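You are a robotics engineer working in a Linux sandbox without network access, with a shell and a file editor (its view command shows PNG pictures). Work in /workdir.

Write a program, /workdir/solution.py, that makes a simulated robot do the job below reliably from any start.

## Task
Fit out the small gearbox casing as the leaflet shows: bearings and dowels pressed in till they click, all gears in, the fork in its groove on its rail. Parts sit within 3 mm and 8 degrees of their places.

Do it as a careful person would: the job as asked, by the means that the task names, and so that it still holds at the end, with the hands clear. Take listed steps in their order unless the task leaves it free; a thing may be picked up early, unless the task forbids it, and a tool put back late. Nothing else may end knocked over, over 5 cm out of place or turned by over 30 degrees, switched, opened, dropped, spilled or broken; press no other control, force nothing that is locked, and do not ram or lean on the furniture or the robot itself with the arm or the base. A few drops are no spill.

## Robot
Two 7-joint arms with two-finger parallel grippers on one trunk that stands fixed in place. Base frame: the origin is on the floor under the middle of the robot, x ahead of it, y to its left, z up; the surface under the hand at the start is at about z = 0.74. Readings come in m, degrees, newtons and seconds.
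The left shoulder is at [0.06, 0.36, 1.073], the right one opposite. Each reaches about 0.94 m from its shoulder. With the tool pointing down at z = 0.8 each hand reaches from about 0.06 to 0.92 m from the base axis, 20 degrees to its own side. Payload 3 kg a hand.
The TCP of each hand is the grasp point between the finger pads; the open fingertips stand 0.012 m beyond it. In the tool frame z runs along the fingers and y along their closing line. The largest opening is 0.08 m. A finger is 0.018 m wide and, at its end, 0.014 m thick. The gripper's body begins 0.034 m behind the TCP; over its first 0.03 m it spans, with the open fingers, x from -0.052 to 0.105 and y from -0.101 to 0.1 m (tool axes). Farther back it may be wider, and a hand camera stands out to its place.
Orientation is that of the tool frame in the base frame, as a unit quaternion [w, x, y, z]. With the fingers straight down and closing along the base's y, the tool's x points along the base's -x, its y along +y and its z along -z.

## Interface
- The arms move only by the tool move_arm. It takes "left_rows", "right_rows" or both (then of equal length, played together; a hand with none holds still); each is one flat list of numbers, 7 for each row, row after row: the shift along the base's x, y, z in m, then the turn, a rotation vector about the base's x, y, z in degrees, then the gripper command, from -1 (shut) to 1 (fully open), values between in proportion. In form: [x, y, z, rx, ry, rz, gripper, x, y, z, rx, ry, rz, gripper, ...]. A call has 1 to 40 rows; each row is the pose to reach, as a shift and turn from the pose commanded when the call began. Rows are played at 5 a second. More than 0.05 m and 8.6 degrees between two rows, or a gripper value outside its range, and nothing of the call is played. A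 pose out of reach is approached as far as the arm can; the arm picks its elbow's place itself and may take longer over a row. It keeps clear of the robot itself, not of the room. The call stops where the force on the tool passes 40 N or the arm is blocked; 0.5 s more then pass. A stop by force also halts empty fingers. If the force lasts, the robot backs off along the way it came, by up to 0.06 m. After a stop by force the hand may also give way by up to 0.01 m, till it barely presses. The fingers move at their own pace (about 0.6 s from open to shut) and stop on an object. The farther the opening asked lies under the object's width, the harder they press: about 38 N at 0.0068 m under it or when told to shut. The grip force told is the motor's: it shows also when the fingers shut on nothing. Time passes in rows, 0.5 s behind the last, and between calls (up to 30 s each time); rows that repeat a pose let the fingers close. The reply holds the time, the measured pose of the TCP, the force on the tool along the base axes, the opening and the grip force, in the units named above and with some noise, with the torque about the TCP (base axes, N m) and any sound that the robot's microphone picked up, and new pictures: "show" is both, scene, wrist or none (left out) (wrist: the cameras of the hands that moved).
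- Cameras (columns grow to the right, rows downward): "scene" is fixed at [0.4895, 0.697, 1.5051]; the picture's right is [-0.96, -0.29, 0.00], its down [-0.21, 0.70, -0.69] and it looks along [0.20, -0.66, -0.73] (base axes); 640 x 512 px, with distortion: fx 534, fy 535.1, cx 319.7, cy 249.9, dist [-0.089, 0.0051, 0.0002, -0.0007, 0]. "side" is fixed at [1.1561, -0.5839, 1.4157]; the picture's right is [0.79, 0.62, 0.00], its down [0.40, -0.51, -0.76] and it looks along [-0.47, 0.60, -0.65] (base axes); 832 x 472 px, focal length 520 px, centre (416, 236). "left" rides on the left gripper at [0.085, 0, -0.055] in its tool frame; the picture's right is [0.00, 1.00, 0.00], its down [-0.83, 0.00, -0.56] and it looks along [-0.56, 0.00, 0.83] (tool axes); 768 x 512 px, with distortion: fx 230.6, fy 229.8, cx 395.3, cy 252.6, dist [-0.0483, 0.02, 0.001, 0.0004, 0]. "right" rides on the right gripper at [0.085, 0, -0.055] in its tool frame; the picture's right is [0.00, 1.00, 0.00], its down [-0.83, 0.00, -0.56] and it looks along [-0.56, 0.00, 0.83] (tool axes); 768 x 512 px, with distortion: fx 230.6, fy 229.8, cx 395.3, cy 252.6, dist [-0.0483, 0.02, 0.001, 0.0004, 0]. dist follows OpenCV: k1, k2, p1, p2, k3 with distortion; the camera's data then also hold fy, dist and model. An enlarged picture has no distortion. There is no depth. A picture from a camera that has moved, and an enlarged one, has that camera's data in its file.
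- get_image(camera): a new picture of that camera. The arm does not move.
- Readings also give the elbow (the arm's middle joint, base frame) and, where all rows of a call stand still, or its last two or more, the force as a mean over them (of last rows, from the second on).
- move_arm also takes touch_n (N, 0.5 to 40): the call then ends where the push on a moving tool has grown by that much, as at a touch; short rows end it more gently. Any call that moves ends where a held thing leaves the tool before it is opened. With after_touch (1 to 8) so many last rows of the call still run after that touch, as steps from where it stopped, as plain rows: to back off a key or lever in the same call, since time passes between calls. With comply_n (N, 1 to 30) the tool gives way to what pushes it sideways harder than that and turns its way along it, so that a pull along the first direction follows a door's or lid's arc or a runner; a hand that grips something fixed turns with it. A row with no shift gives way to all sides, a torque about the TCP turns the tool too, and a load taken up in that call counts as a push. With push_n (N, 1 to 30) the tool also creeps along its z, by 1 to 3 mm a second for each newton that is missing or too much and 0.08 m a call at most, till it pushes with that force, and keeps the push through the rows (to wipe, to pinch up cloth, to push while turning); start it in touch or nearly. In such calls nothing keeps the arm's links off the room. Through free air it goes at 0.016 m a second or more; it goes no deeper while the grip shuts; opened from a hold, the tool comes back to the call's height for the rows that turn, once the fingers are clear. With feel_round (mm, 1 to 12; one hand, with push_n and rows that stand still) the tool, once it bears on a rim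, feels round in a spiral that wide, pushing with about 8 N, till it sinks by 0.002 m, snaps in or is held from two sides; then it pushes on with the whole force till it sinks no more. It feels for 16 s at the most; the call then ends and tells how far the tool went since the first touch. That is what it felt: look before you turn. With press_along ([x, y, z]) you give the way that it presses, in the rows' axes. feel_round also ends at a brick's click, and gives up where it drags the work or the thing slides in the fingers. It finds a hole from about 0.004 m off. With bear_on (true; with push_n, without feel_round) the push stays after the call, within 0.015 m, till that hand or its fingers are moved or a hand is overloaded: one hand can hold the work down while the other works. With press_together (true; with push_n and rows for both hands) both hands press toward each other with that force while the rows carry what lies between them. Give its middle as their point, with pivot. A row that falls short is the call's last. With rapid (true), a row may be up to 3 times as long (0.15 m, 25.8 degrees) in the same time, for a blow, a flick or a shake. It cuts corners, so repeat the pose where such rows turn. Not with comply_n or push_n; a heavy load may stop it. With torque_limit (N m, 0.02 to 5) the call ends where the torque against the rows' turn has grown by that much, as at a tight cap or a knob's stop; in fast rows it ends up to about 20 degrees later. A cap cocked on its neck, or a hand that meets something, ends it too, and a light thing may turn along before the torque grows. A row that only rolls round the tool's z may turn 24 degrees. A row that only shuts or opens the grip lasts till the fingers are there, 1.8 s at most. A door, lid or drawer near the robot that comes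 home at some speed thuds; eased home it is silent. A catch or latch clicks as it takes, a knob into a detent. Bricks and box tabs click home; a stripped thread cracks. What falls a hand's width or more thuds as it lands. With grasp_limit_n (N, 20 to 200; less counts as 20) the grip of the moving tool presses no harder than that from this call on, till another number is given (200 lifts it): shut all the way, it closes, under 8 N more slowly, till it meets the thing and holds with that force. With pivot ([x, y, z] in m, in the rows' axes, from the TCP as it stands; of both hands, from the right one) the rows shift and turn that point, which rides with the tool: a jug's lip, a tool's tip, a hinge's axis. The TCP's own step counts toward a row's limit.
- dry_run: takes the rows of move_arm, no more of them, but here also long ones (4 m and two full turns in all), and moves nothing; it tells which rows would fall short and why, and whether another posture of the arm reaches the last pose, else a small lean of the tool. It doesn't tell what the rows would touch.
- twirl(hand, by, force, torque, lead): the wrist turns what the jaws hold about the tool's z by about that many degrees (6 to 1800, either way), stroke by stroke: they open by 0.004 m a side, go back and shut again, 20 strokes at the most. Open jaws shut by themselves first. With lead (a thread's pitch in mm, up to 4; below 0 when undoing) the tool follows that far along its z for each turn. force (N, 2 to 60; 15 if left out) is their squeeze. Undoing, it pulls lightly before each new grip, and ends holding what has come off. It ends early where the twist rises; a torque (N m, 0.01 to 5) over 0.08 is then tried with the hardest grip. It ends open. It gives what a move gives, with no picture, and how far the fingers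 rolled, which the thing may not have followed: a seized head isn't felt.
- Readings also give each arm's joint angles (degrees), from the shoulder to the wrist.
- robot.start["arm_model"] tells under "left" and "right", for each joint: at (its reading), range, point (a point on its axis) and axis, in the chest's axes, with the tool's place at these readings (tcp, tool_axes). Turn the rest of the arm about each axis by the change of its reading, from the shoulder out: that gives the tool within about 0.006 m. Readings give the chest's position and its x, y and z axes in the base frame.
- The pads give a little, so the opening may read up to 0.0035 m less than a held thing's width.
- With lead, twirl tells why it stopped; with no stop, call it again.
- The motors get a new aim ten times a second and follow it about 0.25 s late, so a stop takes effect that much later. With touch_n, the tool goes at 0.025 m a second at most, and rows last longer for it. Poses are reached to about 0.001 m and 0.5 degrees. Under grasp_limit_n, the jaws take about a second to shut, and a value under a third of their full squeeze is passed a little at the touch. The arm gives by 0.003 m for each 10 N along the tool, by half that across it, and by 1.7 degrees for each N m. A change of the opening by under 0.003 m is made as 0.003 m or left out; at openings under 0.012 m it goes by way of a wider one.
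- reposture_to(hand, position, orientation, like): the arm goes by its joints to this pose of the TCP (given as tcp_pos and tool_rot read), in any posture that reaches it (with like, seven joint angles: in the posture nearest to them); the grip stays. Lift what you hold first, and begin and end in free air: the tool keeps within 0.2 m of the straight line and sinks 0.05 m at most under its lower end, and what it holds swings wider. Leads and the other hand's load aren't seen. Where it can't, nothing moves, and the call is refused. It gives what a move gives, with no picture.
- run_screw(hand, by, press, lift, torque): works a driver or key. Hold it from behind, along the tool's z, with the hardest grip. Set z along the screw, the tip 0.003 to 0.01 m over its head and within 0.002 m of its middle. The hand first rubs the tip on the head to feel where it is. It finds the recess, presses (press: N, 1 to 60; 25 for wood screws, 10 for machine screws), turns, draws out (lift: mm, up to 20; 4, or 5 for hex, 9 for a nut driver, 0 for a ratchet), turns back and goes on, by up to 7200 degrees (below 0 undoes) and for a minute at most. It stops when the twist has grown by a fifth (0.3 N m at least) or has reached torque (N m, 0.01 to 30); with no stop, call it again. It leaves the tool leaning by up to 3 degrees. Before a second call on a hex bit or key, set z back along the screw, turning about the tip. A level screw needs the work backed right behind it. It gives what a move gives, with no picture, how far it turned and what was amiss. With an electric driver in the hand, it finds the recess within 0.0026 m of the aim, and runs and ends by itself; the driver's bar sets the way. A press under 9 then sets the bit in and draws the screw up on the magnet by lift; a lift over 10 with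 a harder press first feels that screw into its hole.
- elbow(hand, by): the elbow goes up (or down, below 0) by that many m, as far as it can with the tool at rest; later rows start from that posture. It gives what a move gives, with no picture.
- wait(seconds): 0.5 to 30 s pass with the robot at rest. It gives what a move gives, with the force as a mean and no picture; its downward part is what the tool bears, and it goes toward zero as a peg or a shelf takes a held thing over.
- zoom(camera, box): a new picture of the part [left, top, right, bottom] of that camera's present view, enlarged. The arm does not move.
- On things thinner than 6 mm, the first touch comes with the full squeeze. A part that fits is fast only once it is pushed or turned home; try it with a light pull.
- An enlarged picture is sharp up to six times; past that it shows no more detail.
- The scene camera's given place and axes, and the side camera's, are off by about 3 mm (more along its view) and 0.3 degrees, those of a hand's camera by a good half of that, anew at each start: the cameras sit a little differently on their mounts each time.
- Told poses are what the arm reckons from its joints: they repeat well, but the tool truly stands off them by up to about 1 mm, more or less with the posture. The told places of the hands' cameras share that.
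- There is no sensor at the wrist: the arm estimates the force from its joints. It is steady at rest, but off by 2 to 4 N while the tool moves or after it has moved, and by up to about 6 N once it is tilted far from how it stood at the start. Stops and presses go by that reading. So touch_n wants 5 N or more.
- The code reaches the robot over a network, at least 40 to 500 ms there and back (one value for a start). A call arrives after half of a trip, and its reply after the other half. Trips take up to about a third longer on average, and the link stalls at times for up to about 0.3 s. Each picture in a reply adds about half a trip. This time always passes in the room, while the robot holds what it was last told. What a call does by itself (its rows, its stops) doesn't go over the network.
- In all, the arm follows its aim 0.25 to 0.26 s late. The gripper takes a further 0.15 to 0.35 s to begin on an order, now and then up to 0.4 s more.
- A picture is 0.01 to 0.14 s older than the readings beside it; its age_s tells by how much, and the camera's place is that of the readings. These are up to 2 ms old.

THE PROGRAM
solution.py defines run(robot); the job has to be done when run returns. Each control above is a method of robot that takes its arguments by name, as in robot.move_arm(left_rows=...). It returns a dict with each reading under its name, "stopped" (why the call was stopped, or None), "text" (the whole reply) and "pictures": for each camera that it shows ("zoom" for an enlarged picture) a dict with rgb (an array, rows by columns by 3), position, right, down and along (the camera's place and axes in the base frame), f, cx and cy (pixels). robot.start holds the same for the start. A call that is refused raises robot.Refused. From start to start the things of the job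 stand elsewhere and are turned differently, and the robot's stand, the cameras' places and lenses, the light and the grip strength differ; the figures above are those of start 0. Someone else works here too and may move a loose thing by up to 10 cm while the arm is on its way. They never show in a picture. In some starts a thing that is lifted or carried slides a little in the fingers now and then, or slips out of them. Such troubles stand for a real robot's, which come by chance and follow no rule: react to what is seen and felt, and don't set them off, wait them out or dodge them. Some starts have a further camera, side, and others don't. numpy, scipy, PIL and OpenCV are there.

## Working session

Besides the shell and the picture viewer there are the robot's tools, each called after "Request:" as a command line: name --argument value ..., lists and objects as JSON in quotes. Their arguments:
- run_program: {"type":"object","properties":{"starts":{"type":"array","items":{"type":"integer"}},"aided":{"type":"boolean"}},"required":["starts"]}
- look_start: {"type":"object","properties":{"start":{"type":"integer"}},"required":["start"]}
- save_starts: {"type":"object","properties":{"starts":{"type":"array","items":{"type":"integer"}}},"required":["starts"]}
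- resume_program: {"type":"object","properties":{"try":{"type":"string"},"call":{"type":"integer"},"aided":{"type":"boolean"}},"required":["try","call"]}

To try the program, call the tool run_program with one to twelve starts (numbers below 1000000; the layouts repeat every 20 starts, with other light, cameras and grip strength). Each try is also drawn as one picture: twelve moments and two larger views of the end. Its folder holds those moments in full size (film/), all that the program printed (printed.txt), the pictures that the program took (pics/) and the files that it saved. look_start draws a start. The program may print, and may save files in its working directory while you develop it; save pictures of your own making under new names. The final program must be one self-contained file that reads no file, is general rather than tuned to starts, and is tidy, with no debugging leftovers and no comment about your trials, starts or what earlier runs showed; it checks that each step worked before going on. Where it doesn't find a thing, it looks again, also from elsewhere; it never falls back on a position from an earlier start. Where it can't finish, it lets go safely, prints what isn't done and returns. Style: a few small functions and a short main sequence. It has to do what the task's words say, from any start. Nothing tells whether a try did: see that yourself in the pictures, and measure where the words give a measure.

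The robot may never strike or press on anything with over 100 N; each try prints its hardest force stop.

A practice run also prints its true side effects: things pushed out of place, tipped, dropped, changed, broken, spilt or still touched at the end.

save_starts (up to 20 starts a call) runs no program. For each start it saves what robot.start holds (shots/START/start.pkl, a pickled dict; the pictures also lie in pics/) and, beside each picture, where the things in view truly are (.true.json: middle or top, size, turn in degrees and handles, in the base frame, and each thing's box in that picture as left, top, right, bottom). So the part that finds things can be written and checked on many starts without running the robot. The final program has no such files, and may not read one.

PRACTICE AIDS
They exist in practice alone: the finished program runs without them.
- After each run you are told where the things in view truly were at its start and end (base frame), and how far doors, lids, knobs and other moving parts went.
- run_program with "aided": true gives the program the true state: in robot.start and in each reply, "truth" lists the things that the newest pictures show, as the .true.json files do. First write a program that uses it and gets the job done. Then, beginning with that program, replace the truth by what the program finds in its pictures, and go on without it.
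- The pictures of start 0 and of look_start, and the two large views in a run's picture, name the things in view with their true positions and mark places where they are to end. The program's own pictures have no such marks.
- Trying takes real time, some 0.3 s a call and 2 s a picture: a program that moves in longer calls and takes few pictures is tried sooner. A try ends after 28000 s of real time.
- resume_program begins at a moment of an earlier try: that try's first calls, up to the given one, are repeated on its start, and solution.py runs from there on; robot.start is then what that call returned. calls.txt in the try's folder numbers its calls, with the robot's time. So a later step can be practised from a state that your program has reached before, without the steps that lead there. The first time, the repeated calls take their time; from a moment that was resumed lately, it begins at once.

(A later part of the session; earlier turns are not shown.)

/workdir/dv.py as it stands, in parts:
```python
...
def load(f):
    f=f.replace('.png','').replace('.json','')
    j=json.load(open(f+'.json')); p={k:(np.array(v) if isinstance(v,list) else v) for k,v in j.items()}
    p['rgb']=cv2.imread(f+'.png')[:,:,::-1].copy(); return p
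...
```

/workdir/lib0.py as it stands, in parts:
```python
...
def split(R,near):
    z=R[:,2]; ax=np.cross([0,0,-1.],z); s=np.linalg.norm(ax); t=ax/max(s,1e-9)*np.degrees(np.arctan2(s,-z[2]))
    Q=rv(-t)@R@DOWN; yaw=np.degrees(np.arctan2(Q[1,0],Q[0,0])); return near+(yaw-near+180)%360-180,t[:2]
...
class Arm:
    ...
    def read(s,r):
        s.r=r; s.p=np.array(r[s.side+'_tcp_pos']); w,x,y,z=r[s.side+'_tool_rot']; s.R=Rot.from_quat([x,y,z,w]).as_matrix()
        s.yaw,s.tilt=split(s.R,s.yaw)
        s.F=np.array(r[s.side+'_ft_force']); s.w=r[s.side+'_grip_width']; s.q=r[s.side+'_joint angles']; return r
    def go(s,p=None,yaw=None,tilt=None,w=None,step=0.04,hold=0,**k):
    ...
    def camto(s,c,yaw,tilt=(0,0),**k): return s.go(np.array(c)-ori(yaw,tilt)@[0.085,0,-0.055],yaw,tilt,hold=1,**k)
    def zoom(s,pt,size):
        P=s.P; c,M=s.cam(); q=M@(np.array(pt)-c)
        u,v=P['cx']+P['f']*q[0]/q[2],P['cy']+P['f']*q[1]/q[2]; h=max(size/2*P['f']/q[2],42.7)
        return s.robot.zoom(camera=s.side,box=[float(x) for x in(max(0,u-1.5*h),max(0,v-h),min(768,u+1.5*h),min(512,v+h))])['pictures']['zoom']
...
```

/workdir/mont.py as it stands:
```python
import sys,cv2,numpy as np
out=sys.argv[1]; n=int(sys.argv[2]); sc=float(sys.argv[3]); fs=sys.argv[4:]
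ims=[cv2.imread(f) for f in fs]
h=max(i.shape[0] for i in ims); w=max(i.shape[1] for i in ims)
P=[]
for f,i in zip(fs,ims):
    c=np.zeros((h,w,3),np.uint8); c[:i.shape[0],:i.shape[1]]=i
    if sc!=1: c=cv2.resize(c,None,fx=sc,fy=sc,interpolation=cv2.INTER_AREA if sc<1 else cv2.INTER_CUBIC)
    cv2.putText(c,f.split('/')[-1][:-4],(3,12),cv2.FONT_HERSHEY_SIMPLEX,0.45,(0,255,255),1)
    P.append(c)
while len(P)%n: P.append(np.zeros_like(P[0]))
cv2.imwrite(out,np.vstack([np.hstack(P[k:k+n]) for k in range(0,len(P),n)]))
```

View /workdir/start0/pics/000_scene.png

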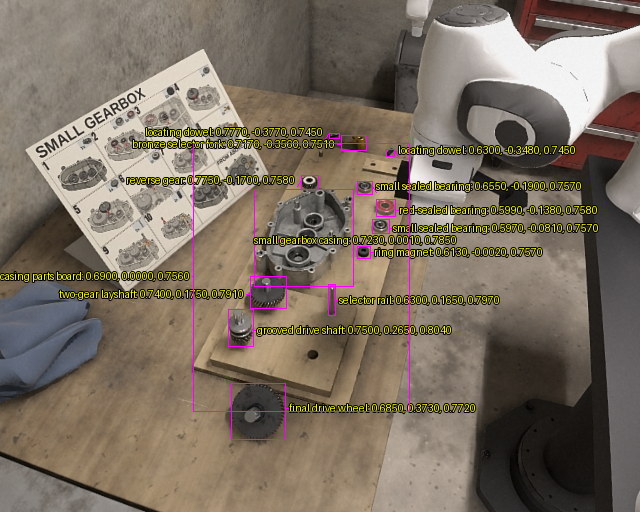

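View /workdir/start0/pics/000_left.png

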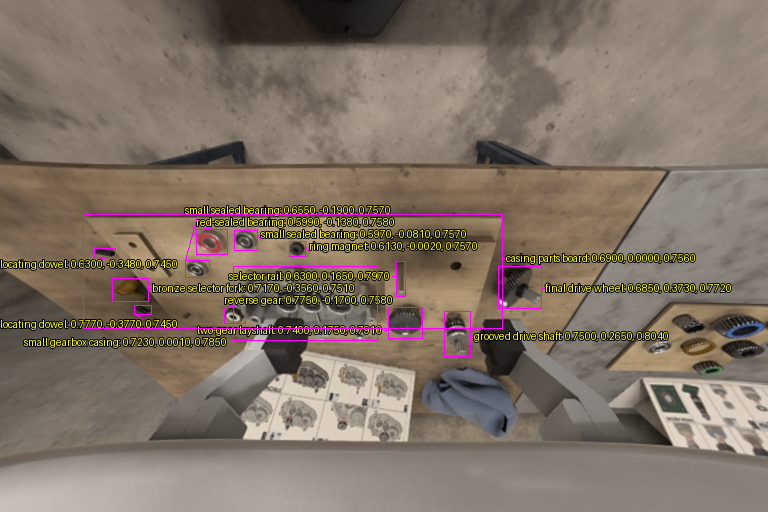

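```bash
cd /workdir; cat ba.py; cat solution.py; cat shots/0/pics/000_left.true.json | head -60; python3 -c "
import pickle
for i in range(20):
    s=pickle.load(open(f'shots/{i}/start.pkl','rb')); print(i,s['left_tcp_pos'],s['right_tcp_pos'],s['left_tool_rot'],s['right_tool_rot'],list(s['pictures']),s['pictures']['scene']['position'],s['chest position'])
print(s.keys()); print({k:v for k,v in s['pictures']['left'].items() if k!='rgb'})
"
```

```text
from dv import *
import glob
from scipy.optimize import least_squares
from scipy.spatial.transform import Rotation as Rot
from scipy.ndimage import map_coordinates
def fix(p,m):
    M=np.array([p['right'],p['down'],p['along']]); q=dict(p)
    q['position']=p['position']+M.T@m[:3]/1000; M=Rot.from_rotvec(m[3:6],degrees=True).as_matrix()@M
    q['right'],q['down'],q['along']=M; return q
def prep(p):
    g=cv2.GaussianBlur(np.log(p['rgb'].astype(np.float32)+25),(0,0),0.9); p['g']=g
def search(p,uv,n,rng):
    s=np.arange(-rng-1,rng+1.01,0.5); P=uv[:,None]+s[None,:,None]*n[:,None]
    v=cv2.remap(p['g'],P[...,0].astype(np.float32),P[...,1].astype(np.float32),cv2.INTER_LINEAR)
    d=np.linalg.norm(v[:,2:]-v[:,:-2],axis=2); s=s[1:-1]
    pk=(d[:,1:-1]>=d[:,2:])&(d[:,1:-1]>=d[:,:-2]); sc=np.minimum(d[:,1:-1],0.25)*pk*np.exp(-0.5*(s[1:-1]/(0.6*rng))**2)
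    k=sc.argmax(1)+1; i=np.arange(len(k)); a,b,c=d[i,k-1],d[i,k],d[i,k+1]
    off=s[k]+0.25*(a-c)/np.minimum(a-2*b+c,-1e-6)
    h,w=p['g'].shape[:2]; ok=(uv[:,0]>5)&(uv[:,0]<w-5)&(uv[:,1]>5)&(uv[:,1]<h-5)&(sc.max(1)>0.02)
    return off,np.sqrt(np.minimum(b,0.15)/0.15)*ok
if __name__=='__main__':
    P=[load(f) for f in sorted(glob.glob('runs/004_start19/pics/*zoom.png'))[:8]]+[load('runs/003_start19/pics/%03d_zoom'%k) for k in (4,5,6,9,10,11)]
    for p in P: prep(p)
    O=np.array([490,-50,740.])
    import pickle,os,sys
    C={'big':[35,55,31,20.5,24],'mid':[35,5,31,16.5,20],'third':[35,-40,31,16.5,20],'rail':[35,-84,62,5.5,9.5],'post':[67,-40,78,4.6],'pin':[-7,-16,37,3],
       'dowA':[-20,-96,53,5.5,9],'dowB':[98,90,53,5.5,9]}
    z=53
    def back(u,v): # from rectified picture at z=60
        return [30+v*1.035,u*1.035,z,3,6.2]
    for i,(u,v) in enumerate([(-11,-69),(48,-57),(101,-34),(113,22.5),(14,73),(-45,74.5),(-93,40),(-110,-12),(-66,-53)]): C['lug%d'%i]=back(u,v)
    names=list(C); x0=np.r_[np.zeros(6),np.concatenate([C[k] for k in names])].astype(float)
    th=np.linspace(0,2*np.pi,48,endpoint=False); cs=np.c_[np.cos(th),np.sin(th),0*th]
    def pts(x):
        X=[];i=6
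        for k in names:
            v=x[i:i+len(C[k])]; i+=len(v)
            for r in v[3:]: X.append((O+v[:3]+r*cs)/1000)
        return np.array(X)
    x=x0.copy()
    for rng in (9,8,7,6,5,4,3,3,2.5,2,2):
        T=[]
        for p in P:
            uv=proj(fix(p,x),pts(x)); t=np.roll(uv,-1,1)-np.roll(uv,1,1); n=np.stack([t[...,1],-t[...,0]],-1); n/=np.linalg.norm(n,axis=-1)[...,None]
            uv=uv.reshape(-1,2); n=n.reshape(-1,2); off,w=search(p,uv,n,rng); T.append((uv+off[:,None]*n,n,w))
        def res(y):
            X=pts(y).reshape(-1,3)
            return np.r_[np.concatenate([((proj(fix(p,y),X)-t)*n).sum(1)*w for p,(t,n,w) in zip(P,T)]),0.05*(y-x0)]
        x=least_squares(res,x,loss='cauchy',f_scale=rng/3,max_nfev=6).x
    print('mount',x[:6].round(2), 'med res',np.median(np.abs(res(x))[np.abs(res(x))>0])); i=6
    for k in names: print(k,x[i:i+len(C[k])].round(2)); i+=len(C[k])
    ims=[]
    for p in P[:6]:
        im=p['rgb'][:,:,::-1].copy()
        for u in proj(fix(p,x),pts(x)).reshape(-1,2)[::2]: cv2.circle(im,tuple((u*16).astype(int)),12,(0,0,255),-1,cv2.LINE_AA,4)
        ims.append(im)
    cv2.imwrite('m1.png',np.vstack([np.hstack(ims[k:k+2]) for k in (0,2,4)])); np.save('mount19.npy',x[:6])
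import sys; sys.path.insert(0,'/workdir')
from lib0 import *
def run(robot):
    L,R=Arm(robot,'left'),Arm(robot,'right')
    M=np.array([0.52585,-0.0451]); ML=np.array([0.525,-0.045])
    c=[0.496,0.285]; L.go([*c,0.93],0,(0,0),w=0.04); L.go([*c,0.838],hold=1); L.grip(0,2); L.go([*c,0.96])
    t=ML+[0,-0.04625]; z=0.7615+0.098
    L.go([*t,0.96]); L.go([*t,z+0.024],hold=2); L.go([*t,z+0.022],hold=2)
    L.go([*t,z+0.002],touch_n=10); s(L,'drive'); L.go([*t,z-0.003],step=0.001,touch_n=6); print(L.r['stopped']); s(L,'drive')
    L.grip(0.03,2); L.go([*t,0.93],show='wrist'); print(tr(L.r,'groov'))
    L.go([0.45,0.25,0.95])
    # fork
    hub=np.array([468.56,-395.33,769.4])/1000; a=np.radians(215); e=np.array([np.cos(a),np.sin(a),0]); up=np.array([0,0,1.])
    ax=e*np.sin(np.radians(18))+up*np.cos(np.radians(18))
    g=hub-ax*0.006
    R.go(g+[0,0,0.1],35,(0,0),w=0.036); R.go(g,hold=1); R.grip(0,2); s(R,'fork'); R.go(g+[0,0,0.12])
    t=M+[0,-0.08825]; z=0.8132+0.022
    R.go([t[0],t[1]-0.03,0.89],-90+0,(0,0)); R.say(); R.zoom(R.p+[0,0.015,-0.01],0.07)
    print(robot.dry_run(right_rows=[0,0,0,18,0,0,-1])['text'])
    R.go([t[0],t[1]-0.03,0.89],-90,pitch(-90,18)); R.say()
    R.go([t[0],t[1]-0.03,z],hold=2);  R.go([t[0],t[1]-0.027,z],-90,pitch(-90,18),hold=2); R.say(); R.zoom(R.p+[0,0.015,-0.01],0.07)
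    L.camto([t[0]-0.14,t[1]+0.02,0.87],0,pitch(0,-30)); L.zoom([t[0],t[1]+0.01,0.83],0.06)
    R.go([*t,z],touch_n=8); s(R,'slide'); L.zoom([t[0],t[1]+0.01,0.83],0.06)
    R.go([*t,z-0.005],step=0.001,touch_n=6); s(R,'down'); R.grip(0.032,2); R.go([*t,0.9],show='wrist'); print(tr(R.r,'bronze'))
    L.zoom([t[0],t[1]+0.01,0.83],0.06)
    R.go([0.5,-0.3,0.92],0,(0,0))
    L.go([0.4,0.0,0.95],0,(0,0))
    c=[0.43,0.115]; L.go([*c,0.93],0,(0,0),w=0.03); L.go([*c,0.839],hold=1); L.grip(0,2); L.go([*c,0.96])
    t=ML+[0,-0.08825]; L.go([*t,0.96],-90); L.go([*t,0.932],hold=2); L.go([*t,0.93],hold=2); L.zoom([*t,0.85],0.06)
    for z in (0.91,0.89,0.87,0.85):
        L.go([*t,z],touch_n=8); s(L,'rail')
        if L.r['stopped']: break
    L.grip(0.02,2); L.go([*t,0.93],show='wrist'); print(tr(L.r,'selector'),tr(L.r,'bronze'))
    L.go([0.45,0.25,0.95],0)
{"time_s": 0.0, "things": [{"name": "ring magnet", "centre": [0.613, -0.002, 0.757], "size": [0.022, 0.022, 0.01], "yaw": -132.0, "tilt": 0, "foot_top_z": [0.752, 0.762], "box": [289, 241, 305, 256]}, {"name": "final drive wheel", "centre": [0.685, 0.373, 0.772], "size": [0.077, 0.077, 0.071], "yaw": 78.0, "tilt": 38, "foot_top_z": [0.717, 0.828], "box": [498, 266, 541, 308]}, {"name": "two-gear layshaft", "centre": [0.74, 0.175, 0.791], "size": [0.057, 0.057, 0.075], "yaw": -90.0, "tilt": 0, "foot_top_z": [0.754, 0.829], "box": [388, 307, 422, 338]}, {"name": "reverse gear", "centre": [0.775, -0.17, 0.758], "size": [0.033, 0.033, 0.012], "yaw": -90.0, "tilt": 0, "foot_top_z": [0.752, 0.764], "box": [224, 307, 245, 323]}, {"name": "grooved drive shaft", "centre": [0.75, 0.265, 0.804], "size": [0.036, 0.035, 0.101], "yaw": -90.0, "tilt": 0, "foot_top_z": [0.754, 0.855], "box": [444, 311, 470, 356]}, {"name": "bronze selector fork",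 "centre": [0.717, -0.356, 0.751], "size": [0.061, 0.04, 0.028], "yaw": 147.0, "tilt": 18, "foot_top_z": [0.728, 0.773], "box": [112, 278, 148, 301]}, {"name": "selector rail", "centre": [0.63, 0.165, 0.797], "size": [0.01, 0.01, 0.09], "yaw": -90.0, "tilt": 0, "foot_top_z": [0.752, 0.842], "box": [396, 261, 405, 296]}, {"name": "red-sealed bearing", "centre": [0.599, -0.138, 0.758], "size": [0.04, 0.04, 0.012], "yaw": -170.0, "tilt": 0, "foot_top_z": [0.752, 0.764], "box": [196, 229, 227, 254]}, {"name": "small sealed bearing", "centre": [0.597, -0.081, 0.757], "size": [0.032, 0.032, 0.01], "yaw": 162.0, "tilt": 0, "foot_top_z": [0.752, 0.762], "box": [234, 230, 257, 250]}, {"name": "small sealed bearing", "centre": [0.655, -0.19, 0.757], "size": [0.032, 0.032, 0.01], "yaw": -90.0, "tilt": 0, "foot_top_z": [0.752, 0.762], "box": [185, 260, 209, 277]}, {"name": "locating dowel", "centre": [0.777, -0.377, 0.745], "size": [0.01, 0.01, 0.022], "yaw": -57.0, "tilt": 90, "foot_top_z": [0.74, 0.75], "box": [134, 305, 151, 314]}, {"name": "locating dowel", "centre": [0.63, -0.348, 0.745], "size": [0.01, 0.01, 0.022], "yaw": -17.0, "tilt": 90, "foot_top_z": [0.74, 0.75], "box": [94, 248, 115, 257]}, {"name": "casing parts board", "centre": [0.69, 0.0, 0.756], "size": [0.64, 0.26, 0.033], "yaw": -90.0, "tilt": 0, "foot_top_z": [0.74, 0.773], "box": [83, 214, 502, 328]}, {"name": "small gearbox casing", "centre": [0.723, 0.001, 0.785], "size": [0.243, 0.161, 0.066], "yaw": -90.0, "tilt": 0, "foot_top_z": [0.752, 0.818], "box": [233, 266, 377, 340]}]}0 [0.4963, 0.1573, 1.0124] [0.5895, -0.2835, 1.1008] [0.0, 0.0, 1.0, 0.0] [0.0, 0.0, 1.0, 0.0] ['scene', 'right', 'left', 'side'] [0.4895 0.697  1.5051] [0.0, 0.0, 1.0729]
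1 [0.6448, 0.2111, 1.0582] [0.6088, -0.2417, 1.0596] [0.001, -0.001, 1.0, -0.001] [0.0, 0.0, 1.0, 0.0] ['scene', 'right', 'left', 'side'] [0.1228 0.7691 1.3882] [0.0002, 0.0001, 1.0731]
2 [0.6273, 0.1882, 1.0973] [0.4948, -0.2582, 1.045] [0.0, -0.003, 1.0, -0.001] [0.0, 0.001, 1.0, 0.0] ['scene', 'right', 'left', 'side'] [0.2789 0.6785 1.3634] [0.0001, -0.0002, 1.0729]
3 [0.5537, 0.2721, 1.0532] [0.4893, -0.2259, 1.0471] [0.0, 0.0, 1.0, 0.0] [-0.001, 0.001, 1.0, 0.0] ['scene', 'right', 'left', 'side'] [1.025  0.4474 1.5697] [0.0001, -0.0, 1.0732]
4 [0.4772, 0.1909, 1.1004] [0.6492, -0.2242, 1.0955] [0.0, -0.001, 1.0, 0.0] [0.0, 0.0, 1.0, 0.0] ['scene', 'right', 'left', 'side'] [ 0.2029 -0.6819  1.4744] [0.0001, -0.0002, 1.073]
5 [0.5087, 0.2288, 1.0958] [0.553, -0.1913, 0.999] [0.0, -0.001, 1.0, 0.0] [0.0, -0.001, 1.0, 0.0] ['scene', 'right', 'left', 'side'] [1.008  0.5715 1.4595] [0.0001, -0.0001, 1.0729]
6 [0.5362, 0.2697, 1.0198] [0.6219, -0.2051, 1.0828] [0.0, -0.001, 1.0, 0.0] [0.0, 0.0, 1.0, 0.0] ['scene', 'right', 'left', 'side'] [0.9986 0.5571 1.5723] [-0.0, -0.0, 1.0729]
7 [0.409, 0.0337, 1.0534] [0.4455, -0.2864, 1.0138] [0.0, 0.0, 1.0, 0.0] [0.0, -0.001, 1.0, 0.0] ['scene', 'right', 'left', 'side'] [0.6526 0.5784 1.4478] [0.0, 0.0002, 1.0729]
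8 [0.6088, 0.1896, 1.0686] [0.4801, -0.3016, 1.0827] [0.0, 0.0, 1.0, 0.0] [0.0, -0.001, 1.0, 0.0] ['scene', 'right', 'left', 'side'] [ 0.9298 -0.3366  1.6284] [0.0001, -0.0, 1.073]
9 [0.4976, 0.301, 1.0596] [0.6156, -0.1765, 1.1011] [0.0, 0.001, 1.0, 0.0] [0.0, 0.0, 1.0, 0.0] ['scene', 'right', 'left', 'side'] [-0.0647  0.6118  1.4485] [0.0, 0.0001, 1.0729]
10 [0.6539, 0.1082, 1.0798] [0.5051, -0.472, 1.1063] [0.0, 0.0, 1.0, 0.0] [0.0, 0.0, 1.0, 0.0] ['scene', 'right', 'left', 'side'] [ 0.038  -0.6171  1.4871] [-0.0, 0.0002, 1.0731]
11 [0.4378, 0.306, 1.0493] [0.6596, -0.1866, 1.0434] [-0.001, 0.0, 1.0, 0.0] [0.0, 0.0, 1.0, 0.0] ['scene', 'right', 'left', 'side'] [1.0149 0.5337 1.6075] [-0.0, 0.0, 1.0728]
12 [0.4913, 0.309, 1.0401] [0.5552, -0.2146, 1.0799] [0.0, 0.0, 1.0, 0.0] [0.0, 0.0, 1.0, 0.0] ['scene', 'right', 'left', 'side'] [ 0.9556 -0.2212  1.6556] [-0.0001, -0.0001, 1.073]
13 [0.5146, 0.1573, 1.028] [0.5692, -0.3193, 1.0608] [0.0, 0.0, 1.0, 0.0] [0.001, 0.0, 1.0, 0.0] ['scene', 'right', 'left', 'side'] [0.8882 0.602  1.5101] [-0.0002, -0.0001, 1.0728]
14 [0.6631, 0.1552, 1.0674] [0.5769, -0.3911, 1.0888] [0.0, -0.001, 1.0, 0.0] [-0.001, 0.001, 1.0, 0.001] ['scene', 'right', 'left', 'side'] [-0.0076 -0.6341  1.4   ] [0.0001, 0.0001, 1.0732]
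15 [0.6493, 0.2094, 1.0115] [0.5175, -0.2498, 1.0008] [0.001, 0.0, 1.0, 0.0] [0.0, 0.0, 1.0, 0.0] ['scene', 'right', 'left', 'side'] [ 0.59   -0.7769  1.4293] [0.0003, -0.0, 1.073]
16 [0.6382, 0.164, 1.0956] [0.475, -0.249, 1.0498] [-0.001, -0.001, 1.0, 0.0] [0.0, 0.0, 1.0, 0.0] ['scene', 'right', 'left', 'side'] [0.245  0.5868 1.4477] [-0.0002, -0.0001, 1.0728]
17 [0.61, 0.1836, 1.0336] [0.6217, -0.3113, 1.0725] [0.0, 0.0, 1.0, 0.0] [0.0, -0.001, 1.0, 0.0] ['scene', 'right', 'left', 'side'] [ 1.0599 -0.3366  1.6264] [-0.0001, -0.0, 1.0727]
18 [0.5245, 0.2264, 1.0885] [0.6144, -0.1829, 1.0266] [0.0, -0.001, 1.0, 0.0] [0.0, 0.0, 1.0, 0.0] ['scene', 'right', 'left', 'side'] [1.0509 0.3624 1.6326] [0.0001, 0.0, 1.0732]
19 [0.5567, 0.0978, 0.9978] [0.5323, -0.3396, 1.0736] [0.0, 0.0, 1.0, 0.0] [0.001, 0.002, 1.0, 0.001] ['scene', 'right', 'left', 'side'] [0.2524 0.6091 1.4405] [-0.0001, 0.0, 1.073]
dict_keys(['stopped', 'text', 'clock', 'left_tcp_pos', 'left_tool_rot', 'left_ft_force', 'left_moment', 'left_grip_width', 'left_grasp_force', 'left_joint angles', 'left_elbow', 'right_tcp_pos', 'right_tool_rot', 'right_ft_force', 'right_moment', 'right_grip_width', 'right_grasp_force', 'right_joint angles', 'right_elbow', 'chest position', 'chest axes', 'pictures', 'arm_model'])
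{'position': array([0.471 , 0.0983, 1.0533]), 'right': array([-3.e-04,  1.e+00,  7.e-04]), 'down': array([ 8.277e-01, -1.000e-04,  5.613e-01]), 'along': array([ 5.613e-01,  7.000e-04, -8.277e-01]), 'f': 230.6, 'cx': 395.3, 'cy': 252.6, 'fy': 229.8, 'dist': array([-0.0483,  0.02  ,  0.001 ,  0.0004,  0.    ]), 'model': 'radial', 'age_s': 0.098}
```

```bash
cd /workdir; cat > solution.py <<'EOF'
import sys,pickle; sys.path.insert(0,'/workdir')
from lib0 import *
def run(robot):
    A={'left':Arm(robot,'left'),'right':Arm(robot,'right')}; log=[]
    T={(t['name'],tuple(t['centre'])):t for t in robot.start['truth']}
    def note(tag,a,P,t=None):
        for u in a.r.get('truth',[]): T[(u['name'],tuple(u['centre']))]=u
        log.append(dict(tag=tag,side=a.side,w=a.w,t=t,q=a.q,P={k:v for k,v in P.items() if k!='rgb'}))
    def box(a,b,tag):
        r=a.read(robot.zoom(camera=a.side,box=b)); note(tag,a,r['pictures']['zoom'])
    B=np.array([t for t in T.values() if t['name']=='casing parts board'][0]['centre'][:2])
    for a in A.values(): box(a,[245,250,545,450],'fingers')
    park={'left':[0.36,0.46,1.02],'right':[0.36,-0.46,1.02]}
    A['left'].go(park['left'],0,(0,0))
    for side,ys in (('right',(-0.37,-0.14,0.06)),('left',(0.06,0.28,0.5))):
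        a=A[side]
        for y in ys:
            a.camto([B[0]-0.11,B[1]+y,1.03],0); box(a,[185,20,605,300],'survey')
        a.go(park[side],0,(0,0))
    parts=[t for t in T.values() if t['name'].split()[-1] in('magnet','wheel','layshaft','gear','shaft','fork','rail','bearing','dowel') and abs(t['centre'][1]-B[1])<0.65]
    seen=[];P=[]
    for t in parts:
        if all(np.linalg.norm(np.array(t['centre'])-s)>0.012 for s in seen): seen.append(np.array(t['centre'])); P.append(t)
    for side,sg in (('right',1),('left',-1)):
        a=A[side]
        for t in sorted((t for t in P if (t['centre'][1]<0.0)==(side=='right')),key=lambda t:sg*t['centre'][1]):
            c=np.array(t['centre']); top=min(t['foot_top_z'][1],c[2]+0.051)
            a.camto([c[0]-0.05,c[1],0.975],0); P_=a.zoom(c,0.16); note('wide',a,P_,t)
            for yaw in (0,90*sg):
                z=max(top+0.05,0.84)
                a.go([c[0],c[1],z],yaw,(0,0),hold=1,w=0.05); P_=a.zoom(c,max(t['size'])*1.1+0.03); note('near',a,P_,t)
            a.go([c[0],c[1],0.9])
        for yaw in (0,90*sg,180*sg):
            a.go([B[0]+0.035,B[1],0.88],yaw,(0,0),hold=1,w=0.08); box(a,[185,20,605,300],'casing')
        box(a,[245,250,545,450],'fingers')
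        a.go([B[0],B[1]-0.1*sg,0.95],90*sg); a.go(park[side],0,(0,0))
    pickle.dump(dict(log=log,B=B,parts=P),open('log.pkl','wb')); print(len(P),len(log),a.r['clock'])
EOF
```

```text
(no output)
```

Request:
run_program --starts '[0,4,15,9]' --aided true

```text
start 0: the program crashed; ended at 0 s after 1 calls; force stops 0; side effects: none; picture: runs/009_start0/film.png
truly, at the start (base frame, m): ring magnet middle [0.613, -0.002, 0.757], turned -132.0 degrees; final drive wheel middle [0.685, 0.373, 0.772], turned 78.0 degrees; two-gear layshaft middle [0.74, 0.175, 0.791], turned -90.0 degrees; reverse gear middle [0.775, -0.17, 0.758], turned -90.0 degrees; grooved drive shaft middle [0.75, 0.265, 0.804], turned -90.0 degrees; bronze selector fork middle [0.717, -0.356, 0.751], turned 147.0 degrees; selector rail middle [0.63, 0.165, 0.797], turned -90.0 degrees; red-sealed bearing middle [0.599, -0.138, 0.758], turned -170.0 degrees; small sealed bearing middle [0.597, -0.081, 0.757], turned 162.0 degrees; small sealed bearing middle [0.655, -0.19, 0.757], turned -90.0 degrees; locating dowel middle [0.777, -0.377, 0.745], turned -57.0 degrees; locating dowel middle [0.63, -0.348, 0.745], turned -17.0 degrees; casing parts board middle [0.69, 0.0, 0.756], turned -90.0 degrees; small gearbox casing middle [0.723, 0.001, 0.785], turned -90.0 degrees
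truly, at the end (base frame, m): ring magnet middle [0.613, -0.002, 0.757], turned -132.0 degrees; final drive wheel middle [0.685, 0.373, 0.772], turned 78.0 degrees; two-gear layshaft middle [0.74, 0.175, 0.791], turned -90.0 degrees; reverse gear middle [0.775, -0.17, 0.758], turned -90.0 degrees; grooved drive shaft middle [0.75, 0.265, 0.804], turned -90.0 degrees; bronze selector fork middle [0.717, -0.356, 0.751], turned 147.0 degrees; selector rail middle [0.63, 0.165, 0.797], turned -90.0 degrees; red-sealed bearing middle [0.599, -0.138, 0.758], turned -170.0 degrees; small sealed bearing middle [0.597, -0.081, 0.757], turned 162.0 degrees; small sealed bearing middle [0.655, -0.19, 0.757], turned -90.0 degrees; locating dowel middle [0.777, -0.377, 0.745], turned -57.0 degrees; locating dowel middle [0.63, -0.348, 0.745], turned -17.0 degrees; casing parts board middle [0.69, 0.0, 0.756], turned -90.0 degrees; small gearbox casing middle [0.723, 0.001, 0.785], turned -90.0 degrees
Traceback (most recent call last):
  File "solution.py", line 12, in run
    for a in A.values(): box(a,[245,250,545,450],'fingers')
                         ~~~^^^^^^^^^^^^^^^^^^^^^^^^^^^^^^^
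  File "solution.py", line 10, in box
    r=a.read(robot.zoom(camera=a.side,box=b)); note(tag,a,r['pictures']['zoom'])
  File "/workdir/lib0.py", line 18, in read
    s.r=r; s.p=np.array(r[s.side+'_tcp_pos']); w,x,y,z=r[s.side+'_tool_rot']; s.R=Rot.from_quat([x,y,z,w]).as_matrix()
                        ~^^^^^^^^^^^^^^^^^^^
KeyError: 'left_tcp_pos'

start 4: the program crashed; ended at 0 s after 1 calls; force stops 0; side effects: none; picture: runs/009_start4/film.png
truly, at the start (base frame, m): ring magnet middle [0.46, 0.073, 0.757], turned -150.0 degrees; final drive wheel middle [0.486, 0.339, 0.789], turned -133.0 degrees; two-gear layshaft middle [0.59, 0.195, 0.791], turned -90.0 degrees; reverse gear middle [0.625, -0.15, 0.758], turned -90.0 degrees; grooved drive shaft middle [0.585, 0.537, 0.757], turned 5.0 degrees; bronze selector fork middle [0.56, -0.353, 0.751], turned 16.0 degrees; selector rail middle [0.48, 0.185, 0.797], turned -90.0 degrees; red-sealed bearing middle [0.445, -0.005, 0.758], turned -101.0 degrees; small sealed bearing middle [0.441, -0.117, 0.757], turned 107.0 degrees; small sealed bearing middle [0.496, -0.134, 0.757], turned 14.0 degrees; locating dowel middle [0.498, -0.402, 0.745], turned -72.0 degrees; locating dowel middle [0.582, -0.271, 0.757], turned 12.0 degrees; gearbox leaflet middle [0.832, -0.094, 0.873], turned -96.0 degrees; casing parts board middle [0.54, 0.02, 0.756], turned -90.0 degrees; small gearbox casing middle [0.573, 0.021, 0.785], turned -90.0 degrees
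truly, at the end (base frame, m): ring magnet middle [0.46, 0.073, 0.757], turned -150.0 degrees; final drive wheel middle [0.486, 0.339, 0.789], turned -133.0 degrees; two-gear layshaft middle [0.59, 0.195, 0.791], turned -90.0 degrees; reverse gear middle [0.625, -0.15, 0.758], turned -90.0 degrees; grooved drive shaft middle [0.585, 0.537, 0.757], turned 5.0 degrees; bronze selector fork middle [0.56, -0.353, 0.751], turned 16.0 degrees; selector rail middle [0.48, 0.185, 0.797], turned -90.0 degrees; red-sealed bearing middle [0.445, -0.005, 0.758], turned -101.0 degrees; small sealed bearing middle [0.441, -0.117, 0.757], turned 107.0 degrees; small sealed bearing middle [0.496, -0.134, 0.757], turned 14.0 degrees; locating dowel middle [0.498, -0.402, 0.745], turned -72.0 degrees; locating dowel middle [0.582, -0.271, 0.757], turned 12.0 degrees; gearbox leaflet middle [0.832, -0.094, 0.873], turned -96.0 degrees; casing parts board middle [0.54, 0.02, 0.756], turned -90.0 degrees; small gearbox casing middle [0.573, 0.021, 0.785], turned -90.0 degrees
Traceback (most recent call last):
  File "solution.py", line 12, in run
    for a in A.values(): box(a,[245,250,545,450],'fingers')
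                         ~~~^^^^^^^^^^^^^^^^^^^^^^^^^^^^^^^
  File "solution.py", line 10, in box
    r=a.read(robot.zoom(camera=a.side,box=b)); note(tag,a,r['pictures']['zoom'])
  File "/workdir/lib0.py", line 18, in read
    s.r=r; s.p=np.array(r[s.side+'_tcp_pos']); w,x,y,z=r[s.side+'_tool_rot']; s.R=Rot.from_quat([x,y,z,w]).as_matrix()
                        ~^^^^^^^^^^^^^^^^^^^
KeyError: 'left_tcp_pos'

start 15: the program crashed; ended at 0 s after 1 calls; force stops 0; side effects: none; picture: runs/009_start15/film.png
truly, at the start (base frame, m): ring magnet middle [0.531, -0.087, 0.757], turned -136.0 degrees; final drive wheel middle [0.529, 0.311, 0.772], turned -16.0 degrees; two-gear layshaft middle [0.69, 0.125, 0.791], turned -90.0 degrees; reverse gear middle [0.725, -0.22, 0.758], turned -90.0 degrees; grooved drive shaft middle [0.732, 0.491, 0.757], turned -34.0 degrees; bronze selector fork middle [0.711, -0.38, 0.758], turned 144.0 degrees; selector rail middle [0.58, 0.115, 0.797], turned -90.0 degrees; red-sealed bearing middle [0.66, -0.22, 0.758], turned -90.0 degrees; small sealed bearing middle [0.536, -0.172, 0.757], turned -54.0 degrees; small sealed bearing middle [0.533, 0.007, 0.757], turned 67.0 degrees; locating dowel middle [0.558, -0.281, 0.757], turned -130.0 degrees; locating dowel middle [0.591, -0.369, 0.757], turned 50.0 degrees; casing parts board middle [0.64, -0.05, 0.756], turned -90.0 degrees; small gearbox casing middle [0.673, -0.049, 0.785], turned -90.0 degrees
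truly, at the end (base frame, m): ring magnet middle [0.531, -0.087, 0.757], turned -136.0 degrees; final drive wheel middle [0.529, 0.311, 0.772], turned -16.0 degrees; two-gear layshaft middle [0.69, 0.125, 0.791], turned -90.0 degrees; reverse gear middle [0.725, -0.22, 0.758], turned -90.0 degrees; grooved drive shaft middle [0.732, 0.491, 0.757], turned -34.0 degrees; bronze selector fork middle [0.711, -0.38, 0.758], turned 144.0 degrees; selector rail middle [0.58, 0.115, 0.797], turned -90.0 degrees; red-sealed bearing middle [0.66, -0.22, 0.758], turned -90.0 degrees; small sealed bearing middle [0.536, -0.172, 0.757], turned -54.0 degrees; small sealed bearing middle [0.533, 0.007, 0.757], turned 67.0 degrees; locating dowel middle [0.558, -0.281, 0.757], turned -130.0 degrees; locating dowel middle [0.591, -0.369, 0.757], turned 50.0 degrees; casing parts board middle [0.64, -0.05, 0.756], turned -90.0 degrees; small gearbox casing middle [0.673, -0.049, 0.785], turned -90.0 degrees
Traceback (most recent call last):
  File "solution.py", line 12, in run
    for a in A.values(): box(a,[245,250,545,450],'fingers')
                         ~~~^^^^^^^^^^^^^^^^^^^^^^^^^^^^^^^
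  File "solution.py", line 10, in box
    r=a.read(robot.zoom(camera=a.side,box=b)); note(tag,a,r['pictures']['zoom'])
  File "/workdir/lib0.py", line 18, in read
    s.r=r; s.p=np.array(r[s.side+'_tcp_pos']); w,x,y,z=r[s.side+'_tool_rot']; s.R=Rot.from_quat([x,y,z,w]).as_matrix()
                        ~^^^^^^^^^^^^^^^^^^^
KeyError: 'left_tcp_pos'

start 9: the program crashed; ended at 0 s after 1 calls; force stops 0; side effects: none; picture: runs/009_start9/film.png
truly, at the start (base frame, m): ring magnet middle [0.415, 0.006, 0.757], turned 88.0 degrees; final drive wheel middle [0.377, 0.405, 0.788], turned -30.0 degrees; two-gear layshaft middle [0.385, 0.145, 0.789], turned 103.0 degrees; reverse gear middle [0.593, -0.108, 0.758], turned -96.0 degrees; grooved drive shaft middle [0.519, 0.448, 0.79], turned -155.0 degrees; bronze selector fork middle [0.548, -0.236, 0.754], turned -103.0 degrees; selector rail middle [0.43, 0.265, 0.797], turned -90.0 degrees; red-sealed bearing middle [0.51, -0.07, 0.758], turned -90.0 degrees; small sealed bearing middle [0.408, -0.098, 0.757], turned 77.0 degrees; small sealed bearing middle [0.455, -0.09, 0.757], turned -90.0 degrees; locating dowel middle [0.599, -0.17, 0.757], turned 162.0 degrees; locating dowel middle [0.456, -0.199, 0.757], turned 73.0 degrees; casing parts board middle [0.49, 0.1, 0.756], turned -90.0 degrees; small gearbox casing middle [0.523, 0.101, 0.785], turned -90.0 degrees; gearbox leaflet middle [0.804, 0.03, 0.873], turned -89.0 degrees
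truly, at the end (base frame, m): ring magnet middle [0.415, 0.006, 0.757], turned 88.0 degrees; final drive wheel middle [0.377, 0.405, 0.788], turned -30.0 degrees; two-gear layshaft middle [0.385, 0.145, 0.789], turned 103.0 degrees; reverse gear middle [0.593, -0.108, 0.758], turned -96.0 degrees; grooved drive shaft middle [0.519, 0.448, 0.79], turned -155.0 degrees; bronze selector fork middle [0.548, -0.236, 0.754], turned -103.0 degrees; selector rail middle [0.43, 0.265, 0.797], turned -90.0 degrees; red-sealed bearing middle [0.51, -0.07, 0.758], turned -90.0 degrees; small sealed bearing middle [0.408, -0.098, 0.757], turned 77.0 degrees; small sealed bearing middle [0.455, -0.09, 0.757], turned -90.0 degrees; locating dowel middle [0.599, -0.17, 0.757], turned 162.0 degrees; locating dowel middle [0.456, -0.199, 0.757], turned 73.0 degrees; casing parts board middle [0.49, 0.1, 0.756], turned -90.0 degrees; small gearbox casing middle [0.523, 0.101, 0.785], turned -90.0 degrees; gearbox leaflet middle [0.804, 0.03, 0.873], turned -89.0 degrees
Traceback (most recent call last):
  File "solution.py", line 12, in run
    for a in A.values(): box(a,[245,250,545,450],'fingers')
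                         ~~~^^^^^^^^^^^^^^^^^^^^^^^^^^^^^^^
  File "solution.py", line 10, in box
    r=a.read(robot.zoom(camera=a.side,box=b)); note(tag,a,r['pictures']['zoom'])
  File "/workdir/lib0.py", line 18, in read
    s.r=r; s.p=np.array(r[s.side+'_tcp_pos']); w,x,y,z=r[s.side+'_tool_rot']; s.R=Rot.from_quat([x,y,z,w]).as_matrix()
                        ~^^^^^^^^^^^^^^^^^^^
KeyError: 'left_tcp_pos'
```

```bash
cd /workdir; ls runs; ls runs/*_start0 runs/*_start0/pics | head -40
```

```text
002_start14
003_start19
004_start19
005_start19
006_start19
007_start19
008_start19
009_start0
009_start15
009_start4
009_start9
runs/009_start0:
calls.txt
film
film.png
pics
printed.txt
solution.py

runs/009_start0/pics:
000_left.json
000_left.png
000_right.json
000_right.png
000_scene.json
000_scene.png
000_side.json
000_side.png
001_zoom.json
001_zoom.png
```

```bash
cd /workdir; rm -rf runs/009*; sed -i 's/r=a.read(robot.zoom(camera=a.side,box=b))/r=robot.zoom(camera=a.side,box=b)/' solution.py
```

```text
(no output)
```

Request:
run_program --starts '[0,4,15,9]' --aided true

```text
start 0: the program ran to its end; ended at 197 s after 119 calls; force stops 0; side effects: none; picture: runs/010_start0/film.png
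truly, at the start (base frame, m): ring magnet middle [0.613, -0.002, 0.757], turned -132.0 degrees; final drive wheel middle [0.685, 0.373, 0.772], turned 78.0 degrees; two-gear layshaft middle [0.74, 0.175, 0.791], turned -90.0 degrees; reverse gear middle [0.775, -0.17, 0.758], turned -90.0 degrees; grooved drive shaft middle [0.75, 0.265, 0.804], turned -90.0 degrees; bronze selector fork middle [0.717, -0.356, 0.751], turned 147.0 degrees; selector rail middle [0.63, 0.165, 0.797], turned -90.0 degrees; red-sealed bearing middle [0.599, -0.138, 0.758], turned -170.0 degrees; small sealed bearing middle [0.597, -0.081, 0.757], turned 162.0 degrees; small sealed bearing middle [0.655, -0.19, 0.757], turned -90.0 degrees; locating dowel middle [0.777, -0.377, 0.745], turned -57.0 degrees; locating dowel middle [0.63, -0.348, 0.745], turned -17.0 degrees; casing parts board middle [0.69, 0.0, 0.756], turned -90.0 degrees; small gearbox casing middle [0.723, 0.001, 0.785], turned -90.0 degrees
truly, at the end (base frame, m): ring magnet middle [0.613, -0.002, 0.757], turned -132.0 degrees; final drive wheel middle [0.685, 0.373, 0.772], turned 78.0 degrees; two-gear layshaft middle [0.74, 0.175, 0.791], turned -90.0 degrees; reverse gear middle [0.775, -0.17, 0.758], turned -90.0 degrees; grooved drive shaft middle [0.75, 0.265, 0.804], turned -90.0 degrees; bronze selector fork middle [0.717, -0.356, 0.751], turned 147.0 degrees; selector rail middle [0.63, 0.165, 0.797], turned -90.0 degrees; red-sealed bearing middle [0.599, -0.138, 0.758], turned -170.0 degrees; small sealed bearing middle [0.597, -0.081, 0.757], turned 162.0 degrees; small sealed bearing middle [0.655, -0.19, 0.757], turned -90.0 degrees; locating dowel middle [0.777, -0.377, 0.745], turned -57.0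 degrees; locating dowel middle [0.63, -0.348, 0.745], turned -17.0 degrees
12 52 197.3

start 4: the program ran to its end; ended at 172 s after 119 calls; force stops 0; side effects: none; picture: runs/010_start4/film.png
truly, at the start (base frame, m): ring magnet middle [0.46, 0.073, 0.757], turned -150.0 degrees; final drive wheel middle [0.486, 0.339, 0.789], turned -133.0 degrees; two-gear layshaft middle [0.59, 0.195, 0.791], turned -90.0 degrees; reverse gear middle [0.625, -0.15, 0.758], turned -90.0 degrees; grooved drive shaft middle [0.585, 0.537, 0.757], turned 5.0 degrees; bronze selector fork middle [0.56, -0.353, 0.751], turned 16.0 degrees; selector rail middle [0.48, 0.185, 0.797], turned -90.0 degrees; red-sealed bearing middle [0.445, -0.005, 0.758], turned -101.0 degrees; small sealed bearing middle [0.441, -0.117, 0.757], turned 107.0 degrees; small sealed bearing middle [0.496, -0.134, 0.757], turned 14.0 degrees; locating dowel middle [0.498, -0.402, 0.745], turned -72.0 degrees; locating dowel middle [0.582, -0.271, 0.757], turned 12.0 degrees; gearbox leaflet middle [0.832, -0.094, 0.873], turned -96.0 degrees; casing parts board middle [0.54, 0.02, 0.756], turned -90.0 degrees; small gearbox casing middle [0.573, 0.021, 0.785], turned -90.0 degrees
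truly, at the end (base frame, m): ring magnet middle [0.46, 0.073, 0.757], turned -150.0 degrees; final drive wheel middle [0.486, 0.339, 0.789], turned -133.0 degrees; two-gear layshaft middle [0.59, 0.195, 0.791], turned -90.0 degrees; reverse gear middle [0.625, -0.15, 0.758], turned -90.0 degrees; grooved drive shaft middle [0.585, 0.537, 0.757], turned 5.0 degrees; bronze selector fork middle [0.56, -0.353, 0.751], turned 16.0 degrees; selector rail middle [0.48, 0.185, 0.797], turned -90.0 degrees; red-sealed bearing middle [0.445, -0.005, 0.758], turned -101.0 degrees; small sealed bearing middle [0.441, -0.117, 0.757], turned 107.0 degrees; small sealed bearing middle [0.496, -0.134, 0.757], turned 14.0 degrees; locating dowel middle [0.498, -0.402, 0.745], turned -72.0 degrees; locating dowel middle [0.582, -0.271, 0.757], turned 12.0 degrees
12 52 172.4

start 15: the program ran to its end; ended at 174 s after 119 calls; force stops 0; side effects: none; picture: runs/010_start15/film.png
truly, at the start (base frame, m): ring magnet middle [0.531, -0.087, 0.757], turned -136.0 degrees; final drive wheel middle [0.529, 0.311, 0.772], turned -16.0 degrees; two-gear layshaft middle [0.69, 0.125, 0.791], turned -90.0 degrees; reverse gear middle [0.725, -0.22, 0.758], turned -90.0 degrees; grooved drive shaft middle [0.732, 0.491, 0.757], turned -34.0 degrees; bronze selector fork middle [0.711, -0.38, 0.758], turned 144.0 degrees; selector rail middle [0.58, 0.115, 0.797], turned -90.0 degrees; red-sealed bearing middle [0.66, -0.22, 0.758], turned -90.0 degrees; small sealed bearing middle [0.536, -0.172, 0.757], turned -54.0 degrees; small sealed bearing middle [0.533, 0.007, 0.757], turned 67.0 degrees; locating dowel middle [0.558, -0.281, 0.757], turned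 -130.0 degrees; locating dowel middle [0.591, -0.369, 0.757], turned 50.0 degrees; casing parts board middle [0.64, -0.05, 0.756], turned -90.0 degrees; small gearbox casing middle [0.673, -0.049, 0.785], turned -90.0 degrees
truly, at the end (base frame, m): ring magnet middle [0.531, -0.087, 0.757], turned -136.0 degrees; final drive wheel middle [0.529, 0.311, 0.772], turned -16.0 degrees; two-gear layshaft middle [0.69, 0.125, 0.791], turned -90.0 degrees; reverse gear middle [0.725, -0.22, 0.758], turned -90.0 degrees; grooved drive shaft middle [0.732, 0.491, 0.757], turned -34.0 degrees; bronze selector fork middle [0.711, -0.38, 0.758], turned 144.0 degrees; selector rail middle [0.58, 0.115, 0.797], turned -90.0 degrees; red-sealed bearing middle [0.66, -0.22, 0.758], turned -90.0 degrees; small sealed bearing middle [0.536, -0.172, 0.757], turned -54.0 degrees; small sealed bearing middle [0.533, 0.007, 0.757], turned 67.0 degrees; locating dowel middle [0.558, -0.281, 0.757], turned -130.0 degrees; locating dowel middle [0.591, -0.369, 0.757], turned 50.0 degrees
12 52 173.5

start 9: the program ran to its end; ended at 164 s after 119 calls; force stops 0; side effects: none; picture: runs/010_start9/film.png
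truly, at the start (base frame, m): ring magnet middle [0.415, 0.006, 0.757], turned 88.0 degrees; final drive wheel middle [0.377, 0.405, 0.788], turned -30.0 degrees; two-gear layshaft middle [0.385, 0.145, 0.789], turned 103.0 degrees; reverse gear middle [0.593, -0.108, 0.758], turned -96.0 degrees; grooved drive shaft middle [0.519, 0.448, 0.79], turned -155.0 degrees; bronze selector fork middle [0.548, -0.236, 0.754], turned -103.0 degrees; selector rail middle [0.43, 0.265, 0.797], turned -90.0 degrees; red-sealed bearing middle [0.51, -0.07, 0.758], turned -90.0 degrees; small sealed bearing middle [0.408, -0.098, 0.757], turned 77.0 degrees; small sealed bearing middle [0.455, -0.09, 0.757], turned -90.0 degrees; locating dowel middle [0.599, -0.17, 0.757], turned 162.0 degrees; locating dowel middle [0.456, -0.199, 0.757], turned 73.0 degrees; casing parts board middle [0.49, 0.1, 0.756], turned -90.0 degrees; small gearbox casing middle [0.523, 0.101, 0.785], turned -90.0 degrees; gearbox leaflet middle [0.804, 0.03, 0.873], turned -89.0 degrees
truly, at the end (base frame, m): ring magnet middle [0.415, 0.006, 0.757], turned 88.0 degrees; final drive wheel middle [0.377, 0.405, 0.788], turned -30.0 degrees; two-gear layshaft middle [0.385, 0.145, 0.789], turned 103.0 degrees; reverse gear middle [0.593, -0.108, 0.758], turned -96.0 degrees; grooved drive shaft middle [0.519, 0.448, 0.79], turned -155.0 degrees; bronze selector fork middle [0.548, -0.236, 0.754], turned -103.0 degrees; selector rail middle [0.43, 0.265, 0.797], turned -90.0 degrees; red-sealed bearing middle [0.51, -0.07, 0.758], turned -90.0 degrees; small sealed bearing middle [0.408, -0.098, 0.757], turned 77.0 degrees; small sealed bearing middle [0.455, -0.09, 0.757], turned -90.0 degrees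; locating dowel middle [0.599, -0.17, 0.757], turned 162.0 degrees; locating dowel middle [0.456, -0.199, 0.757], turned 73.0 degrees; casing parts board middle [0.49, 0.1, 0.756], turned -90.0 degrees
12 52 164.2
```

```bash
cd /workdir; ls runs; ls runs/*_start0; ls runs/*_start0/pics | wc -l; ls -l --time-style=full-iso runs/*_start{0,4,15,9}/pics/00[1]_zoom.png runs/*_start{0,4,15,9}/log.pkl
```

```text
002_start14
003_start19
004_start19
005_start19
006_start19
007_start19
008_start19
010_start0
010_start15
010_start4
010_start9
calls.txt
film
film.png
log.pkl
pics
printed.txt
solution.py
112
-rw-r--r-- 1 agent agent  23355 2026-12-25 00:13:29.179761677 +0000 runs/010_start0/log.pkl
-rw-r--r-- 1 agent agent 552384 1970-01-01 00:00:00.000000000 +0000 runs/010_start0/pics/001_zoom.png
-rw-r--r-- 1 agent agent  23355 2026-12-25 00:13:22.763761966 +0000 runs/010_start15/log.pkl
-rw-r--r-- 1 agent agent 524127 1970-01-01 00:00:00.000000000 +0000 runs/010_start15/pics/001_zoom.png
-rw-r--r-- 1 agent agent  23355 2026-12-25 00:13:18.980655819 +0000 runs/010_start4/log.pkl
-rw-r--r-- 1 agent agent 480043 1970-01-01 00:00:00.000000000 +0000 runs/010_start4/pics/001_zoom.png
-rw-r--r-- 1 agent agent  23355 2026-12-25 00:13:08.901557972 +0000 runs/010_start9/log.pkl
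-rw-r--r-- 1 agent agent 619627 1970-01-01 00:00:00.000000000 +0000 runs/010_start9/pics/001_zoom.png
```

```bash
cd /workdir; ls runs/010_start0/pics | head -12; python3 mont.py m1.png 3 0.8 runs/010_start15/pics/00[3-8]_zoom.png;  python3 mont.py m2.png 4 0.6 runs/010_start{0,4,9,15}/pics/00{1,2,3,7}_zoom.png
```

```text
000_left.json
000_left.png
000_right.json
000_right.png
000_scene.json
000_scene.png
000_side.json
000_side.png
001_zoom.json
001_zoom.png
002_zoom.json
002_zoom.png[ WARN:0@0.031] global loadsave.cpp:275 findDecoder imread_('runs/010_start0/pics/003_zoom.png'): can't open/read file: check file path/integrity
[ WARN:0@0.031] global loadsave.cpp:275 findDecoder imread_('runs/010_start0/pics/007_zoom.png'): can't open/read file: check file path/integrity
[ WARN:0@0.054] global loadsave.cpp:275 findDecoder imread_('runs/010_start4/pics/003_zoom.png'): can't open/read file: check file path/integrity
[ WARN:0@0.054] global loadsave.cpp:275 findDecoder imread_('runs/010_start4/pics/007_zoom.png'): can't open/read file: check file path/integrity
[ WARN:0@0.077] global loadsave.cpp:275 findDecoder imread_('runs/010_start9/pics/003_zoom.png'): can't open/read file: check file path/integrity
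[ WARN:0@0.077] global loadsave.cpp:275 findDecoder imread_('runs/010_start9/pics/007_zoom.png'): can't open/read file: check file path/integrity
[ WARN:0@0.099] global loadsave.cpp:275 findDecoder imread_('runs/010_start15/pics/003_zoom.png'): can't open/read file: check file path/integrity
[ WARN:0@0.100] global loadsave.cpp:275 findDecoder imread_('runs/010_start15/pics/007_zoom.png'): can't open/read file: check file path/integrity
Traceback (most recent call last):
  File "/workdir/mont.py", line 4, in <module>
    h=max(i.shape[0] for i in ims); w=max(i.shape[1] for i in ims)
  File "/workdir/mont.py", line 4, in <genexpr>
    h=max(i.shape[0] for i in ims); w=max(i.shape[1] for i in ims)
          ^^^^^^^
AttributeError: 'NoneType' object has no attribute 'shape'
```

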